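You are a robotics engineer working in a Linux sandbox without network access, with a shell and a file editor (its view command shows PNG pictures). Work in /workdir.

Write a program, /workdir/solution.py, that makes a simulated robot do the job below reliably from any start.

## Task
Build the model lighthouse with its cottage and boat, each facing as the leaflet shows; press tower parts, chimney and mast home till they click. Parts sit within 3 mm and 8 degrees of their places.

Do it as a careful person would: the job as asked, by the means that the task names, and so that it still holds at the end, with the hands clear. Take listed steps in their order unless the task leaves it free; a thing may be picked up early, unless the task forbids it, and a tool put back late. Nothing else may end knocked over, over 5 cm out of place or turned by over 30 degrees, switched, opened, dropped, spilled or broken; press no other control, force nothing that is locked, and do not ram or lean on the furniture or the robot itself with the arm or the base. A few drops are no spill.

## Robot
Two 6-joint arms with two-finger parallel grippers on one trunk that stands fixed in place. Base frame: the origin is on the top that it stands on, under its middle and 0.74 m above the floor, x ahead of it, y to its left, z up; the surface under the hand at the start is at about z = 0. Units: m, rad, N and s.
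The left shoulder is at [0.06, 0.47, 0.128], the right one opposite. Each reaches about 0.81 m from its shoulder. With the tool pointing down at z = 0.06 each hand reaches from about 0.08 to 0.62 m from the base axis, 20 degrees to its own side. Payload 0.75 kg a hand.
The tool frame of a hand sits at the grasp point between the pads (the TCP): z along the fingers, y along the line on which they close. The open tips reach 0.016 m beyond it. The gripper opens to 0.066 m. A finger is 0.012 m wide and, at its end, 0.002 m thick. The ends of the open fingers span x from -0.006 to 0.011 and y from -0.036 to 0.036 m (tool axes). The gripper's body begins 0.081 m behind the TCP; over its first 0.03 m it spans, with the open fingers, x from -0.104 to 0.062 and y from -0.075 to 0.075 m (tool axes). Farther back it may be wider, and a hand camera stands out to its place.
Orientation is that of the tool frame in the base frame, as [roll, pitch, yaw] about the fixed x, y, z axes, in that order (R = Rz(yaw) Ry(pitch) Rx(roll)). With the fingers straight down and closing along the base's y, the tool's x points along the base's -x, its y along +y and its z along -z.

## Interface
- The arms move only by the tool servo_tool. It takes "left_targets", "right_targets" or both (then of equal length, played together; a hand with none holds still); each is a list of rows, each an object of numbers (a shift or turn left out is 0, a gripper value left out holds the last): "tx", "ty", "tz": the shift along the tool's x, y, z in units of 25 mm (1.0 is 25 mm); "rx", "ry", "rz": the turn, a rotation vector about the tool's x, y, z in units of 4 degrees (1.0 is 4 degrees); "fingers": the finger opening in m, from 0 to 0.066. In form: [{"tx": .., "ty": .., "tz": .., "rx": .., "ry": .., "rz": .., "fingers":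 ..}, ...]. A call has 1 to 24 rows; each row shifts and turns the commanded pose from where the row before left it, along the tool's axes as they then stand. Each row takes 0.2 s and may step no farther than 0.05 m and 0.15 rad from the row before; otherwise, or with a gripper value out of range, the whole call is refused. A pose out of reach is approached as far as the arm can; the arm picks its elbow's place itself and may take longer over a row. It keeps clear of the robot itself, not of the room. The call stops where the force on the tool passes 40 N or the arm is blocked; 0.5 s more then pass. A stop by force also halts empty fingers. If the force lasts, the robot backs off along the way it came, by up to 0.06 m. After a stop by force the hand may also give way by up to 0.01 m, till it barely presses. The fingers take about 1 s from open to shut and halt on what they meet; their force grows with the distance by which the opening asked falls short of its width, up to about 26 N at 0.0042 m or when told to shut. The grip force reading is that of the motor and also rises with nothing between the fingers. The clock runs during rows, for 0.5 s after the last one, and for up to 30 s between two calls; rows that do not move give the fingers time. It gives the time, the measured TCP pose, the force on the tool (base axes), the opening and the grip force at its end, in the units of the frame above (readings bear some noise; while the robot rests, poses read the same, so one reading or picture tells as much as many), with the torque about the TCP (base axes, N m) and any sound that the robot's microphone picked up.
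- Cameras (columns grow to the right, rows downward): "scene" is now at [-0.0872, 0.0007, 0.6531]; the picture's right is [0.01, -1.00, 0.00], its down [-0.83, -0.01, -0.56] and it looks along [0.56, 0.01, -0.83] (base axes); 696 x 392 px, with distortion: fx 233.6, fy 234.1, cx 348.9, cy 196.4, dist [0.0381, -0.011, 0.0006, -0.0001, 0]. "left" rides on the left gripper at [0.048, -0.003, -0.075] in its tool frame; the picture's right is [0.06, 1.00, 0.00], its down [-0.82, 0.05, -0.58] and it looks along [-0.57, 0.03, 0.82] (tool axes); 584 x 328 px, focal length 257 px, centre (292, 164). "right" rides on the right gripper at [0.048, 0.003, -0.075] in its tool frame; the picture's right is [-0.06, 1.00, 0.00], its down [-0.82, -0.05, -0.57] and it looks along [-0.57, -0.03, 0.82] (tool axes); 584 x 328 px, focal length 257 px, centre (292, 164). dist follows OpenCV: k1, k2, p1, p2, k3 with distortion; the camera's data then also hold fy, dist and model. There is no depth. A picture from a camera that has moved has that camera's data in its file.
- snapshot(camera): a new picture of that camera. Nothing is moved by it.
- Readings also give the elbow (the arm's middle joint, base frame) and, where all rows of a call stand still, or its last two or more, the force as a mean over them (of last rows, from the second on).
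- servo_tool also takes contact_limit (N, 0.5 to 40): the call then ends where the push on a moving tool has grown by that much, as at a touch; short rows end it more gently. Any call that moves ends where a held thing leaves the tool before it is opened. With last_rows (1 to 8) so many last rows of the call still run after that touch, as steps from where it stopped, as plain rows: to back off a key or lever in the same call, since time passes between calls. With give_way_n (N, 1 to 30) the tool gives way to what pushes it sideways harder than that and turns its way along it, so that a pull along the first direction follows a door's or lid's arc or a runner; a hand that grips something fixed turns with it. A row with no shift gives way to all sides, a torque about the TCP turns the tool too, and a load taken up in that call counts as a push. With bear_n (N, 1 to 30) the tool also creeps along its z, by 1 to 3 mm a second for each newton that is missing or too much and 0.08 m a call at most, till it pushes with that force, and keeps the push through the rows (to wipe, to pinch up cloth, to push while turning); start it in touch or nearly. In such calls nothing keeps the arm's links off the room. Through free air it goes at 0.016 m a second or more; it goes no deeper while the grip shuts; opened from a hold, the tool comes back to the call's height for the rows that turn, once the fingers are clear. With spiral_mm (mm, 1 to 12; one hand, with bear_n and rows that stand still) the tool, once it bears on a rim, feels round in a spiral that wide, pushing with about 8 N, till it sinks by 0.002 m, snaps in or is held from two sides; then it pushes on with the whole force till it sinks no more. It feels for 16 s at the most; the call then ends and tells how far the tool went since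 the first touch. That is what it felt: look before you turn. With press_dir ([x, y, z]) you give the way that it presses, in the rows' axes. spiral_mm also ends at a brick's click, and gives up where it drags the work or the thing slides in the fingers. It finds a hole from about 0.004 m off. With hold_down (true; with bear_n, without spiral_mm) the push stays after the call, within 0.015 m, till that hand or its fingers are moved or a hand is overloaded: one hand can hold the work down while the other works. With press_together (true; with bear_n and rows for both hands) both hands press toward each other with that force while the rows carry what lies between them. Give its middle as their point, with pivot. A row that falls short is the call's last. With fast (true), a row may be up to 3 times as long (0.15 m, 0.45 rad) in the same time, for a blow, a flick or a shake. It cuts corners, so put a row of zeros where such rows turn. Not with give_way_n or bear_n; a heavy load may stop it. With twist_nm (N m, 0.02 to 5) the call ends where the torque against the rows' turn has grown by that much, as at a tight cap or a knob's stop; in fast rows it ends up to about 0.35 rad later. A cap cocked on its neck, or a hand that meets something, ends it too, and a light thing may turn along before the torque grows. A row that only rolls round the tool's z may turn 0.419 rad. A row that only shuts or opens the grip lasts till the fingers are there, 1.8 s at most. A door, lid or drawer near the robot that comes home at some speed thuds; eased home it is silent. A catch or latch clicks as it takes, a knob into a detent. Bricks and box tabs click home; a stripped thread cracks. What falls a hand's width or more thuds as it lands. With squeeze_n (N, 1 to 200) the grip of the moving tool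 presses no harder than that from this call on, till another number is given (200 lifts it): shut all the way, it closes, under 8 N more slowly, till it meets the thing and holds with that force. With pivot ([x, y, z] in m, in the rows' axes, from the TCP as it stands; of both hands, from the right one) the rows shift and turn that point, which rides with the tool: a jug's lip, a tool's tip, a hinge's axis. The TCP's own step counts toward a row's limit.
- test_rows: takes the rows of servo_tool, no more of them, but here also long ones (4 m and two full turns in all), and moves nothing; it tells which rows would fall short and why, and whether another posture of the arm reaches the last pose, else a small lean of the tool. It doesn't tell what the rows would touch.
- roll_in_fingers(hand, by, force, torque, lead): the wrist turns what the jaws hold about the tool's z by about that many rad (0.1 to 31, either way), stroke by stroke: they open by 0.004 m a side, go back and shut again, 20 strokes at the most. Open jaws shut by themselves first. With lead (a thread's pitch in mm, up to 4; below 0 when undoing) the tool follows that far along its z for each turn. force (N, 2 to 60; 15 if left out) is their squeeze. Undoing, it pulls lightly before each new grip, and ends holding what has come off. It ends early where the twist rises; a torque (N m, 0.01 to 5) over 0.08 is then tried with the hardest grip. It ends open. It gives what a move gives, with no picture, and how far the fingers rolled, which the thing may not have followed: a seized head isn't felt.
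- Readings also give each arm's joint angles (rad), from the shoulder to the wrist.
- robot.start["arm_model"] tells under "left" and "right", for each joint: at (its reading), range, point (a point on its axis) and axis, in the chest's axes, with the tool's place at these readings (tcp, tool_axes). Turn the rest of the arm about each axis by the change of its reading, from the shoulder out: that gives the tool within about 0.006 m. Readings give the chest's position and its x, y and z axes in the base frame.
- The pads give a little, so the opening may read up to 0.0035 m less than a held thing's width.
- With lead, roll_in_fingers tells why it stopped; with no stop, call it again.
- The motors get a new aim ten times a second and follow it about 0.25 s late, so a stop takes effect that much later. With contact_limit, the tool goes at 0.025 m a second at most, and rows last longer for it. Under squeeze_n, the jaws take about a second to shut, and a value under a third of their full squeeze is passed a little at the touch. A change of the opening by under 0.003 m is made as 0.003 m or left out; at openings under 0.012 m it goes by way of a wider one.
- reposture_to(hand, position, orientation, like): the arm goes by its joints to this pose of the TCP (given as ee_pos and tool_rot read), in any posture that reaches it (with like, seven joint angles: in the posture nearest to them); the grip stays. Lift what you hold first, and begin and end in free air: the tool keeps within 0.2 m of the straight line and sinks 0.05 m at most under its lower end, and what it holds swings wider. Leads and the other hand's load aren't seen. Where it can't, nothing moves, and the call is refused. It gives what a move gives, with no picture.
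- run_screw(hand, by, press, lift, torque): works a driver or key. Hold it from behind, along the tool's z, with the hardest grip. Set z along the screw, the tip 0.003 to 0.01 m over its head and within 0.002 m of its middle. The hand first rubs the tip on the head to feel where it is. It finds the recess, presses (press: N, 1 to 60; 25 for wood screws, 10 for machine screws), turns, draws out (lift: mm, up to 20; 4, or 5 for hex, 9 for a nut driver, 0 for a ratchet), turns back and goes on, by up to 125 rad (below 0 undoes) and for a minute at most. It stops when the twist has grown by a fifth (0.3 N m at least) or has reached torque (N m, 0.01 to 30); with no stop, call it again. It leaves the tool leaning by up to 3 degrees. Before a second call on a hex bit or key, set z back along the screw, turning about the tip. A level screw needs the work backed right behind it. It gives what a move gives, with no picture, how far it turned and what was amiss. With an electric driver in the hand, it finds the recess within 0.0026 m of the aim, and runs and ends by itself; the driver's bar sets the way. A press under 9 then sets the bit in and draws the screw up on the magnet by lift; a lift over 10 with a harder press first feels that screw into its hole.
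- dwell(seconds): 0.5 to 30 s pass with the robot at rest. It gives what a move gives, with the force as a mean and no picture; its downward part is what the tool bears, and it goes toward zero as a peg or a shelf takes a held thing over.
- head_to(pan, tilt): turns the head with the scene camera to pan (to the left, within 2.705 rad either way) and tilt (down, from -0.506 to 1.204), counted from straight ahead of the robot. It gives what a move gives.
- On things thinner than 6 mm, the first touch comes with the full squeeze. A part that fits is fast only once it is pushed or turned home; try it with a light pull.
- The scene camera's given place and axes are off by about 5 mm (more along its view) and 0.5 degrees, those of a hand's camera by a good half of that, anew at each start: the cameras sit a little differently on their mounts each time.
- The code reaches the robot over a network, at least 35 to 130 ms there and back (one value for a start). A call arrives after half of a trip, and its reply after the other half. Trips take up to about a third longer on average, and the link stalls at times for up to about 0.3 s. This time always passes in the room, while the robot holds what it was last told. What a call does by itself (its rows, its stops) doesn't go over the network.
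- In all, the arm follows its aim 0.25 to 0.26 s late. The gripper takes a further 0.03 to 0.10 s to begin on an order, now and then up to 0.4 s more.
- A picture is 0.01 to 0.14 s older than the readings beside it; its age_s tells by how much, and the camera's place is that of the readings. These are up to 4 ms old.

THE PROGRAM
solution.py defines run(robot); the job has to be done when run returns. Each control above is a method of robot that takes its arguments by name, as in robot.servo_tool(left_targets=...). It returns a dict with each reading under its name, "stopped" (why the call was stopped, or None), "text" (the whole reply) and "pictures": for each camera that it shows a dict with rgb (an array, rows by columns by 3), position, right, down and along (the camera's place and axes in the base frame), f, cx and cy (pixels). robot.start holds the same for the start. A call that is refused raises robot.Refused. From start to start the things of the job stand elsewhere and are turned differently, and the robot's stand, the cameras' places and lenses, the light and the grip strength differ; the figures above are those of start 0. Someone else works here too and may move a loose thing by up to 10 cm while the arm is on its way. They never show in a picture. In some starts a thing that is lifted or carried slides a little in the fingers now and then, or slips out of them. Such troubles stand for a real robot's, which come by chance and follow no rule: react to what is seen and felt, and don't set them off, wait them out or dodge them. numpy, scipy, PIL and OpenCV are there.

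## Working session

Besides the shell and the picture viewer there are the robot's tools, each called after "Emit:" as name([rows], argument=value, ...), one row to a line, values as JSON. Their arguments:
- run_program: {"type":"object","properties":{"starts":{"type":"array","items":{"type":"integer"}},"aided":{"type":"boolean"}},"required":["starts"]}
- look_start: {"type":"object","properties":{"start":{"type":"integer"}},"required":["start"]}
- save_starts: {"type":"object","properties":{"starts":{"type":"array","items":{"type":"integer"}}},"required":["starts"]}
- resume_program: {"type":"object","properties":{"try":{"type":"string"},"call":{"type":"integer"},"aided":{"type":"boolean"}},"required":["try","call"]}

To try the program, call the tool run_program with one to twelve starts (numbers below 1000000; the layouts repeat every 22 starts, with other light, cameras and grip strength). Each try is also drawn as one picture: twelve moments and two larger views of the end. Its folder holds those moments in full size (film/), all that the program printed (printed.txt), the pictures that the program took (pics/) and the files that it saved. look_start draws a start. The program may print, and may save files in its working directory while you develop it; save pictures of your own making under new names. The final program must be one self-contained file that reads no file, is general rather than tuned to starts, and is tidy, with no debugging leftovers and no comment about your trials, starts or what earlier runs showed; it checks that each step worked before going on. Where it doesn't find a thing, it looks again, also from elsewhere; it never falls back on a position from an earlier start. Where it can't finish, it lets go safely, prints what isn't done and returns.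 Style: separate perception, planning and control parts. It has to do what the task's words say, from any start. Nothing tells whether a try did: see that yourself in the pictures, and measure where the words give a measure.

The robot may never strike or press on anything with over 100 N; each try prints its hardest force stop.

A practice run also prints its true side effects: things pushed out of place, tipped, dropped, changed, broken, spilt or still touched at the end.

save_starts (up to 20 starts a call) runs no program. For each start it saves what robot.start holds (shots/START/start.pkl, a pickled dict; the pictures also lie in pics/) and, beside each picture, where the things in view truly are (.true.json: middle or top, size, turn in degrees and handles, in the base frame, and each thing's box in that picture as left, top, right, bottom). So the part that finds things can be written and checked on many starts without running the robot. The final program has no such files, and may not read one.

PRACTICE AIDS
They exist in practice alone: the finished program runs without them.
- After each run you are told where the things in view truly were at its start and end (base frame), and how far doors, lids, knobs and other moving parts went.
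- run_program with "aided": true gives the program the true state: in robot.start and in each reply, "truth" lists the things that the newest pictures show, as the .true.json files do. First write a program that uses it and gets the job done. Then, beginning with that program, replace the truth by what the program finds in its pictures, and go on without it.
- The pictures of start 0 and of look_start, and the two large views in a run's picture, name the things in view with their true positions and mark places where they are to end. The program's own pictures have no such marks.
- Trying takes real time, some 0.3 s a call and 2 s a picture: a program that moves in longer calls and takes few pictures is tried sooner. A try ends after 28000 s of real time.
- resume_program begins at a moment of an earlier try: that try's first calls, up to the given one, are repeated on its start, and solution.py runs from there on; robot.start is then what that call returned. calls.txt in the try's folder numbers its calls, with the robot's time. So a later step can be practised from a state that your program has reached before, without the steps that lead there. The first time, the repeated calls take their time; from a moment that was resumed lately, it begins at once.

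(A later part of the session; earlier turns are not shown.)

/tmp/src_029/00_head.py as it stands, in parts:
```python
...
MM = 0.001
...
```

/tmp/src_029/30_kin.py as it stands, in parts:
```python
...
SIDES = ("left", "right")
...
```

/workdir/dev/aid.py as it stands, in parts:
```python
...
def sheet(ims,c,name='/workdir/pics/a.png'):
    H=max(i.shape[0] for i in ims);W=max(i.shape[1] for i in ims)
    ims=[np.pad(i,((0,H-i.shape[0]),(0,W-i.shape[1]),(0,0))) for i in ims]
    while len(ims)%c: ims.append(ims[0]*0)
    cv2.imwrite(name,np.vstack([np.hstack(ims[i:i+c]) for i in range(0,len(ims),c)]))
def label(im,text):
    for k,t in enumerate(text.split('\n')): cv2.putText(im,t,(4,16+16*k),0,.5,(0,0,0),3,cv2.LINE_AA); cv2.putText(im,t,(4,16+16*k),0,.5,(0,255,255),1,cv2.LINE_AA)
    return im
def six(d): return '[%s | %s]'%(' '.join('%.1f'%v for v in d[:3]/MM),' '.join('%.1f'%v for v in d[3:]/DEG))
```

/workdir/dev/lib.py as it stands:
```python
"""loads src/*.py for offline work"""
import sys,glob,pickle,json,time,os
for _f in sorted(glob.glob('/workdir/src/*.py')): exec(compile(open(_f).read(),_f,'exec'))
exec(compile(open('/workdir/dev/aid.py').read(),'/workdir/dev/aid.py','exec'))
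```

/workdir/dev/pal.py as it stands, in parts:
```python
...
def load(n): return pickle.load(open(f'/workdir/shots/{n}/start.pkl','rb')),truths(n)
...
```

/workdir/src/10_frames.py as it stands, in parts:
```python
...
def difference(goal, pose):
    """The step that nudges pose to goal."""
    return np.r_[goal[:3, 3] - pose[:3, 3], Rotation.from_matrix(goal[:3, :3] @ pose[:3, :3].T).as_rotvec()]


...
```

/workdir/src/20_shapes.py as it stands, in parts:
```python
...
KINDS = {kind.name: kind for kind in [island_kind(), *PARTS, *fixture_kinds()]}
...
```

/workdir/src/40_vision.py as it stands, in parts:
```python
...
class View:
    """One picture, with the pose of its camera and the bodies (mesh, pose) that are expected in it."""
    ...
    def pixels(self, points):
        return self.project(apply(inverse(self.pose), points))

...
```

```bash
cd /workdir && cat dev/t40.py | head -30; python3 dev/t40.py 023 024 025 026 027 028 029 030 2>&1 | cut -c1-170 | tail -90
```

```text
"""every press in one line: force:rel z/opening"""
import glob,re,sys
for d in [d for a in sys.argv[1:] for d in sorted(glob.glob('/workdir/runs/'+a+'*'))]:
    print('#',d.split('/')[-1]); cur=''
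    for l in open(d+'/log.txt'):
        t=l.split()
        if t and t[0]=='==' and t[2] in('pick','fit'):
            m=re.search(r'(pick|fit) (.*) (left|right) .*lean (-?\d+)',l); part=''.join(x[0] for x in m[2].split()) if ' ' in m[2] else m[2]; lean=m[4]
        if t and t[0]=='!!' and cur: cur+=' '+t[2]
        if len(t)>1 and t[0].isdigit() and t[1][:5]=='press' and 'rel' in l:
            if not cur: cur='%s %s l%s'%(t[0],part,lean); z0=None
            z=float(l[l.index('rel[')+4:].split(']')[0].split()[2]); z0=z if z0 is None else z0
            cur+=' %s:%.1f'%(t[1][5:],z-z0)
        if t and t[0]=='pressed':
            if re.search(r' (18|2\d|3\d|4\d):',cur) or 'snap' not in cur and ' 12:' in cur: print(cur)
            cur=''
830 beacon l50 3:0.0 6:-0.3 9:-0.3 12:-1.4 15:-1.6 18:-1.6 21:-1.6 21:-1.6 21:-1.7 21:-1.8 21:-1.6 24:-1.7 27:-1.8 30:-1.8 33:-1.8
846 beacon l50 3:0.0 6:-0.2 9:-0.3 12:-0.3 15:-0.1 18:-0.1 21:-0.1 21:-0.1 21:-0.1 21:0.0 21:-0.1 21:-0.2 24:-0.3 27:-0.3 30:-0.3 33:-0.1 33:-0.1 33:0.0 33:0.1
866 beacon l50 3:0.0 6:-0.1 9:-0.1 12:-0.2 15:-0.3 18:-0.2 18:-0.1 18:-0.1 21:0.0 24:-0.1 24:-0.1 24:0.0 24:0.0 24:-0.2 27:-0.2 30:-0.4 33:-0.3
922 beacon l30 3:0.0 6:-0.2 9:-1.4 12:-1.5 15:-1.7 18:-1.7 21:-1.8 24:-1.8 27:-2.5 27:-2.7 27:-3.6 27:-3.8 27:-3.7 30:-3.8 33:-3.9
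938 beacon l30 3:0.0 6:-0.3 9:-0.4 12:-0.7 15:-0.8 18:-0.8 18:-0.7 18:-0.7 18:-1.0 21:-1.1 24:-1.3 27:-1.4 30:-1.1 33:-1.1
953 beacon l30 3:0.0 6:-0.2 9:-0.2 12:-0.3 15:-0.3 18:-0.2 18:-0.2 18:-0.3 21:-0.5 24:-0.5 27:-0.5 30:-0.5 30:-0.4 30:-0.4 30:-0.7 33:-0.8
997 beacon l30 3:0.0 6:-0.1 9:-1.1 12:-1.4 15:-1.5 18:-1.5 21:-1.6 21:-1.6 21:-1.6 21:-1.6 21:-2.0 24:-2.0 27:-2.1 30:-3.1 33:-3.5 33:-3.6 33:-3.6 33:-3.7 33:-3.9
1017 beacon l30 3:0.0 6:-0.1 9:-0.3 12:-0.4 15:-0.2 18:-0.1 21:-0.1 24:-0.5 24:-0.5 24:-0.3 27:-0.4 30:-0.4 30:-0.5 30:-0.5 33:-0.6
1033 beacon l30 3:0.0 6:-0.2 9:-0.3 12:-0.3 15:-0.3 18:-0.2 21:-0.2 21:-0.2 21:-0.4 21:-0.3 21:-0.3 24:-0.4 27:-0.4 30:-0.7 33:-0.3 33:-0.7
1088 beacon l40 3:0.0 6:-0.1 9:-0.5 12:-1.4 15:-1.4 18:-1.5 18:-1.5 18:-1.5 18:-1.5 18:-1.6 21:-1.6 24:-1.8 27:-1.9 30:-3.0 30:-3.0 30:-3.1 30:-3.2 30:-3.1 33:-3.2
1108 beacon l40 3:0.0 6:-0.2 9:-0.2 12:0.0 15:-0.1 18:-0.3 18:-0.3 18:-0.3 18:-0.2 21:-0.1 24:-0.2 27:-0.4 30:-0.4 30:-0.4 30:-0.4 30:-0.5 30:-0.4 30:-0.3 33:-0.3
1128 beacon l40 3:0.0 6:-0.1 9:-0.2 12:-0.3 15:-0.2 18:-0.3 21:-0.2 21:-0.2 21:-0.1 21:-0.3 24:-0.5 27:-0.4 30:-0.4 30:-0.4 30:-0.4 30:-0.4 30:-0.6 33:-0.7
1176 beacon l40 3:0.0 6:0.0 9:-0.1 12:-1.2 15:-1.0 15:-1.0 18:-1.1 21:-1.4 24:-1.4 27:-2.0 30:-2.9 30:-2.9 30:-2.9 30:-3.1 30:-3.2 33:-3.1
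1193 beacon l40 3:0.0 6:-0.2 9:-0.2 12:-0.3 15:-0.2 18:-0.2 18:-0.2 18:-0.4 21:-0.5 24:-0.4 27:-0.4 30:-0.6 30:-0.6 30:-0.6 30:-0.6 30:-0.6 30:-0.6 33:-1.0
1212 beacon l40 3:0.0 6:-0.4 9:-0.6 12:-0.7 15:-0.7 18:-0.8 21:-0.8 24:-0.7 24:-0.7 24:-0.6 27:-0.8 30:-0.9 33:-1.0 33:-1.0 33:-1.0 33:-1.0 33:-1.1
1256 beacon l40 3:0.0 6:-0.1 9:-0.4 12:-1.5 15:-1.5 18:-1.5 18:-1.5 18:-1.6 21:-1.8 24:-1.9 24:-2.0 24:-2.1 24:-2.2 27:-2.4 30:-2.5 33:-2.6
1273 beacon l40 3:0.0 6:-0.1 9:-0.2 12:-0.2 15:-0.2 18:-0.1 18:-0.1 18:0.0 18:-0.2 21:-0.3 24:-0.4 27:-0.3 30:-0.3 33:-0.3
1288 beacon l40 3:0.0 6:-0.1 9:-0.2 12:-0.3 15:-0.4 18:-0.4 18:-0.3 18:-0.5 21:-0.6 24:-0.6 27:-0.7 30:-0.7 30:-0.8 30:-0.8 33:-0.8
# 025_start2
522 gallery l30 3:0.0 6:0.0 snap 9:-0.1 12:-0.2 15:-0.3 18:-0.8 21:-1.6 24:-1.8 27:-4.1
541 gallery l30 3:0.0 6:-0.1 9:-0.2 12:-0.3 15:-0.3 18:-0.5 21:-0.6 24:-0.9 27:-2.2
560 gallery l30 3:0.0 6:0.0 9:-0.1 12:-0.2 15:-0.3 18:-0.3 21:-0.3 24:-0.6 27:-0.6 pop 30:-2.7
580 gallery l30 3:0.0 6:-0.1 9:-0.2 12:-0.3 15:-0.3 18:-0.4 21:-0.9 21:-0.9 21:-1.0 24:-1.1 27:-2.2 30:-5.2
631 gallery l30 3:0.0 6:-0.2 9:-0.3 12:-0.3 15:-0.5 18:-0.7 21:-1.9 24:-1.9 27:-2.0
650 gallery l30 3:0.0 6:0.0 9:-0.1 12:-0.2 15:-0.3 18:-0.4 21:-0.5 24:-1.5 27:-3.3
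667 gallery l30 3:0.0 6:0.0 9:-0.1 12:-0.2 15:-0.2 18:0.0 21:-0.7 24:-0.8 27:-3.3
684 gallery l30 3:0.0 6:-0.1 9:-0.2 12:-0.1 15:-0.2 18:-0.2 21:-0.3 24:-1.2 27:-3.1
730 gallery l30 3:0.0 6:-0.1 9:-0.3 12:-0.3 15:-0.6 18:-0.9 pop 21:-1.8 21:-2.1 21:-2.3 snap 21:-2.3 24:-3.0 27:-3.8
752 gallery l30 3:0.0 6:0.0 9:-0.1 12:-0.2 15:-0.2 18:-0.2 21:-0.4 pop 24:-0.5 27:-0.7 snap 30:-0.8 pop 24:-0.9 snap 24:-0.9 24:-0.9 24:-0.8 24:-0.9 24:-0.9 24:-1.0 24:-1
776 gallery l30 3:0.0 6:-0.1 9:-0.2 12:-0.2 15:-0.1 18:-0.2 21:-0.2 24:-0.3 27:-0.4 30:-1.2 pop 33:-15.8
794 gallery l30 3:0.0 6:-0.1 9:-0.2 12:-0.3 15:-0.3 18:-0.4 21:-0.7 24:-1.9 27:-2.0 30:-2.1 33:-2.1 27:-2.0 27:-2.0 27:-2.0 pop 27:-2.2 27:-2.4 27:-2.4 snap 27:-2.4 27:-2
855 gallery l30 3:0.0 6:0.0 9:-0.1 12:-0.1 15:-0.2 18:-0.3 21:-0.4 24:-0.4 27:-0.5
920 gallery l30 3:0.0 6:-0.1 9:-0.3 12:-0.3 15:-0.6 18:-1.1 21:-1.7 24:-1.8 27:-1.8
935 gallery l30 3:0.0 6:-0.1 9:-0.3 12:-0.3 15:-0.3 18:-0.2 21:-0.3 24:-0.3 27:-0.3 30:-0.4 24:-0.3 24:-0.2 pop 24:-0.3 24:-0.3 24:-0.3 24:-0.4 24:-0.5 snap 24:-0.5
963 gallery l30 3:0.0 6:-0.1 9:-0.2 12:-0.3 15:-0.4 18:-0.4 21:-0.5 24:-0.6 27:-0.5 30:-0.7 33:-0.8 27:-0.7 27:-0.7 27:-0.7 27:-0.8 27:-0.8 27:-0.7 27:-0.9 27:-0.9
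988 gallery l30 3:0.0 6:-0.1 9:0.0 12:-0.2 15:-0.2 18:-0.3 21:-0.3 24:-0.4 27:-0.5 30:-0.5
1110 glass l30 3:0.0 6:0.1 9:0.1 12:-0.1 15:-0.1 18:-0.2 snap 21:-1.5 24:-1.6 pop 27:-1.6
1127 glass l30 3:0.0 6:-0.1 9:-0.2 12:-0.2 15:-0.3 18:-0.3 21:-0.4 24:-0.3 27:-0.4 30:-0.5 24:-0.4 24:-0.4 24:-0.5 24:-0.5 pop 24:-0.9 24:-0.9 snap 24:-0.7 24:-0.7
1155 glass l30 3:0.0 6:-0.1 9:-0.1 12:-0.1 15:-0.1 18:-0.2 21:-0.2 24:-0.3 27:-0.4 30:-0.5 33:-0.6 27:-0.5 27:-0.5 27:-0.5 27:-0.4 27:-0.4 27:-0.6 27:-0.5 27:-0.5
1184 glass l30 3:0.0 6:0.0 9:-0.1 12:-0.1 15:-0.1 18:-0.2 21:-0.3 pop 24:-0.5 snap 27:-0.5 30:-0.6 pop 33:-0.6 27:-0.6 27:-0.6 snap 27:-0.7 27:-0.8 27:-0.8 27:-0.8 27:-0.
1260 dome l31 3:0.0 6:-0.4 9:-0.5 12:-0.5 snap 15:-1.2 18:-1.3 21:-1.4 pop 24:-1.5 27:-1.6
1279 dome l31 3:0.0 6:-0.2 9:-0.3 12:-0.3 15:-0.3 18:-0.3 21:-0.4 24:-0.4 27:-0.5 30:-0.4 24:-0.3 24:-0.4 24:-0.4 24:-0.7 24:-0.8 24:-0.8 24:-0.8 pop 24:-0.6
1305 dome l31 3:0.0 6:0.0 9:-0.1 12:-0.1 15:-0.1 18:-0.2 21:-0.5 24:-0.5 27:-0.6 30:-0.6 33:-0.7 27:-0.7 27:-0.7 27:-0.8 pop 27:-0.7 27:-0.9 27:-1.0 27:-1.4 snap 27:-1.4
1334 dome l31 3:0.0 6:-0.1 9:0.1 12:0.1 15:-0.1 18:-0.1 21:-0.2 24:-0.5 27:-0.5 30:-0.9 33:-1.1 pop 27:-1.3 27:-1.3 snap 27:-1.4 27:-1.7 27:-1.8 27:-1.8 27:-1.8 27:-1.8
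# 026_start2
493 gallery l30 3:0.0 6:-0.2 9:-1.8 9:-1.9 12:-1.9 15:-2.1 18:-2.1 21:-4.7
515 gallery l30 3:0.0 6:0.0 9:-0.2 12:-0.3 15:-0.3 18:-0.4 21:-0.5 24:-0.6 27:-0.7 30:-0.6 33:-0.7 36:-0.8
563 gallery l30 3:0.0 6:0.0 9:-1.5 12:-1.7 15:-1.7 18:-1.7 21:-2.0 21:-2.0 24:-2.1
587 gallery l30 3:0.0 6:-0.1 9:-0.2 12:-0.2 15:-0.2 18:-0.3 21:-1.3 24:-3.1
604 gallery l30 3:0.0 6:-0.1 9:-0.2 12:-0.2 15:-0.3 18:-0.4 21:-0.7 24:-2.9
# 027_start2
492 gallery l30 3:0.0 6:-0.0 9:0.0 12:-0.1 15:-0.2
538 gallery l30 3:0.0 6:-0.1 9:-1.3 12:-1.4 15:-1.4
574 gallery l30 3:0.0 6:-0.2 9:-1.2 12:-1.3 15:-1.6 15:-1.5
621 gallery l30 3:0.0 6:-0.5 9:-1.6 12:-1.6 15:-1.6
# 028_start2
514 wrr l-65 3:0.0 6:0.0 snap 9:0.0 12:0.0 15:0.0 18:-0.1 21:-0.2 24:-0.3
# 029_start1
141 wrr l20 3:0.0 3:-0.3 6:-0.4 9:-0.4 12:-0.5 15:-0.4 snap 18:-0.5
697 glass l50 3:0.0 6:-0.3 9:-0.3 snap 12:-1.4 15:-1.5 18:-1.6 21:-2.5 24:-2.6 27:-2.5
993 chimney l50 3:0.0 3:-0.2 6:0.0 9:-0.1 12:-0.2 15:-0.8 18:-1.4 21:-1.4 24:-1.3 27:-1.4
1034 chimney l20 3:0.0 6:0.0 9:0.0 12:0.2 15:0.2 18:0.2 21:0.1 24:0.2 27:0.2 30:0.2
1071 chimney l20 3:0.0 6:0.1 9:0.1 12:0.1 15:0.1 18:0.1 21:0.1 24:-0.2 27:-0.2 30:-0.3 33:-0.5
1256 mast l26 3:0.0 6:-0.1 9:-0.2 12:-0.2 15:-0.3 18:-0.3 snap 21:-1.3
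# 029_start2
214 wwr l20 3:0.0 3:-0.1 6:-0.1 9:-0.3 12:-0.4 15:-0.5 18:-0.6 snap 21:-1.7
507 glass l29 3:0.0 6:-0.2 9:-0.2 12:-0.3 15:-0.5 snap 18:-1.2
758 chimney l58 3:0.0 3:0.0 6:-0.2 9:-0.5 12:-0.9 15:-1.3 18:-1.5 21:-1.5 24:-1.6 27:-1.5
# 029_start3
249 wwr l35 3:0.0 3:0.0 6:-0.3 9:-0.3 12:-0.4 15:-0.4 18:-0.5 21:-0.6 24:-0.8 27:-0.8
319 nrr l25 3:0.0 6:0.0 9:-0.1 12:-0.1 15:-0.2 18:-0.2 21:-0.3 24:-0.3 snap 27:-0.5
388 nwr l30 3:0.0 6:0.0 9:-0.2 12:-0.2 15:-0.7 18:-2.5
422 nwr l30 3:0.0 6:0.0 9:-0.1 12:0.0 15:-0.1 18:-0.2 21:-0.2 24:-0.2 27:-0.1 30:-0.2
463 nwr l30 3:0.0 6:-0.1 9:-0.2 12:-0.1 15:-0.1 18:-0.1 21:-0.2 24:-0.3 27:-0.5 30:-0.9 pop 33:-1.6
503 foot l65 3:0.0 6:-0.1 9:0.0 12:0.0 15:0.0 18:0.0 21:0.1 24:0.1 27:0.1 30:0.0 33:0.1
# 029_start5
97 foot l15 3:0.0 3:0.0 6:-0.2 9:-0.3 12:-0.3 15:-0.4 18:-0.5 snap 21:-1.5
155 wrr l20 3:0.0 3:-1.9 3:-1.9 6:-2.7 9:-2.8 12:-2.9 15:-3.0 18:-3.0 snap 21:-4.2
342 nwr l30 3:0.0 6:-0.2 9:-0.2 12:-0.3 15:-0.3 18:-0.3 21:-0.4 24:-0.6 27:-0.8
382 nwr l30 3:0.0 6:-0.1 9:-0.2 12:-0.3 15:-0.4 18:-0.6 snap 21:-1.2
443 gallery l30 3:0.0 6:-0.2 9:-0.2 12:-0.4 15:-3.7 15:-6.8
480 gallery l35 3:0.0 6:-0.2 9:-0.2 12:-0.3 15:-2.3 15:-10.5
514 gallery l35 3:0.0 6:-0.2 9:-0.2 12:-0.3 15:-0.9 18:-1.0 snap 21:-9.2
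764 glass l39 3:0.0 6:-0.1 9:-0.2 12:-0.3 15:-0.5 snap 18:-1.3 21:-1.3 24:-1.3 27:-1.4
805 wrr l-65 3:0.0 6:-0.1 9:-0.1 12:-0.1 15:-0.1 snap 18:-0.1
870 dome l34 3:0.0 6:0.0 9:-0.1 12:0.0 15:-0.1 18:0.0 18:0.0 21:-0.1 24:-0.2 snap 27:-1.4
1516 mast l25 3:0.0 6:-0.3 9:-0.3 12:-0.4 15:-0.6 18:-0.7 21:-4.5
1551 mast l30 3:0.0 6:-0.2 9:-0.2 12:-0.2 15:-0.3 18:-0.3 21:-1.2 24:-2.6
1590 mast l30 3:0.0 6:-0.3 9:-0.4 12:-0.4 15:-0.6 18:-1.0 snap 21:-2.0
# 030_start3
```

```bash
cd /workdir && python3 - <<'E'
import cv2,numpy as np
ims=[cv2.imread('/workdir/runs/031_start3/v%04d.jpg'%n)[100:440,220:660] for n in (406,492,728,752)]
cv2.imwrite('pics/a.png',np.vstack([np.hstack(ims[:2]),np.hstack(ims[2:])]))
E
```

```text
(no output)
```

View /workdir/pics/a.png

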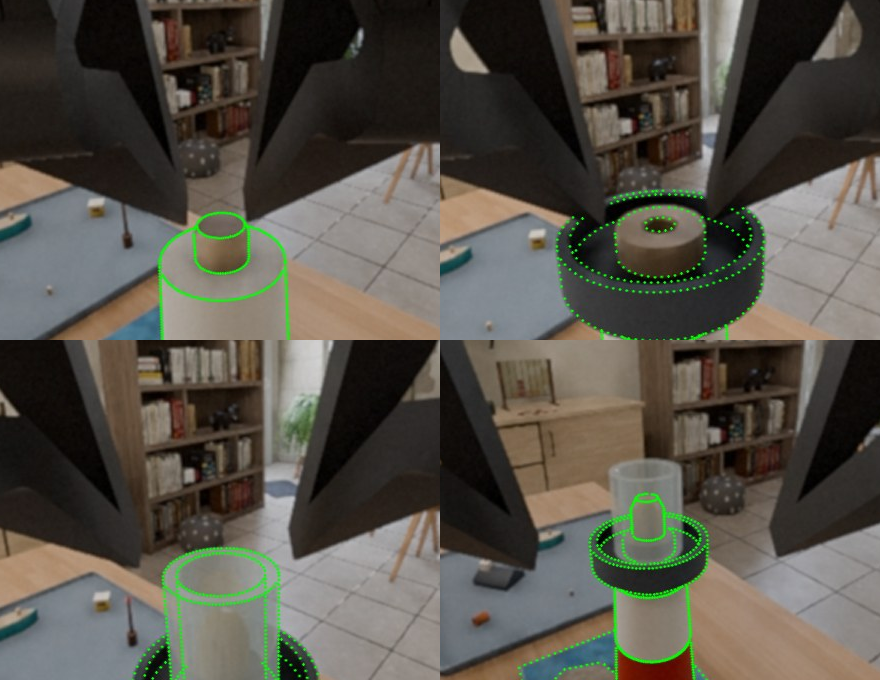

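```bash
cd /workdir && cat > dev/t45.py <<'E'
"""zoom on the fingertips with the model's corners. usage: t45.py run ck n..."""
exec(open('/workdir/dev/lib.py').read())
class Upk(pickle.Unpickler):
    def persistent_load(s,p):
        a,b=p.split(':'); return KINDS[b] if a=='kind' else None if a=='robot' else globals()[b]
run_=sys.argv[1]; job=Upk(open(f'/workdir/runs/{run_}/ck{int(sys.argv[2]):04d}.pkl','rb')).load(); w=job.world
start,log=pickle.load(open(f'/workdir/runs/{run_}/log.pkl','rb')); log=[x for x in log if x[2] is not None]
base=int(os.environ.get('BASE',0)); ims=[]
for side in SIDES: print(side,'mount',six(difference(w.cameras[side].pose,w.mounts[side])),'sd',six(np.sqrt(np.diag(w.belief.covariance)[w.cameras[side].slots])))
for n in map(int,sys.argv[3:]):
    r=log[n-1-base][2]; side=list(r['pictures'])[0]; op=[x[2] for x in log[:n-base] if side+'_opening' in x[2]][-1][side+'_opening']
    v=View(r['pictures'][side]); v.pose=w.cameras[side].pose; s=7
    im=cv2.resize((255*(r['pictures'][side]['rgb'][...,::-1]/255)**.6).astype('u1'),None,fx=s,fy=s,interpolation=cv2.INTER_CUBIC)
    for sg in(1,-1):
        P=np.array([(8.5,0,16),(-3.5,0,16),(8.5,2,16),(11,0,16)])*MM*(1,sg,1)+(0,sg*op/2,0)
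        for p,c in zip((v.pixels(P)+.5)*s-.5,[(0,255,0),(255,0,0),(0,255,255),(0,0,255)]): cv2.circle(im,(int(p[0]),int(p[1])),3,c,-1)
    m=(v.pixels(np.array([[.0025,0,.016]]))[0]*s).astype(int); ims.append(label(np.ascontiguousarray(im[m[1]-130:m[1]+170,m[0]-700:m[0]+700][::-1,::-1]),'%d op %.1f'%(n,op/MM)))
sheet(ims,1)
E
BASE=336 python3 dev/t45.py 031_start3 712 397 719 728 752
```

```text
Traceback (most recent call last):
  File "/workdir/dev/t45.py", line 6, in <module>
    run_=sys.argv[1]; job=Upk(open(f'/workdir/runs/{run_}/ck{int(sys.argv[2]):04d}.pkl','rb')).load(); w=job.world
                              ~~~~^^^^^^^^^^^^^^^^^^^^^^^^^^^^^^^^^^^^^^^^^^^^^^^^^^^^^^^^^^^
FileNotFoundError: [Errno 2] No such file or directory: '/workdir/runs/031_start3/ck0712.pkl'
```

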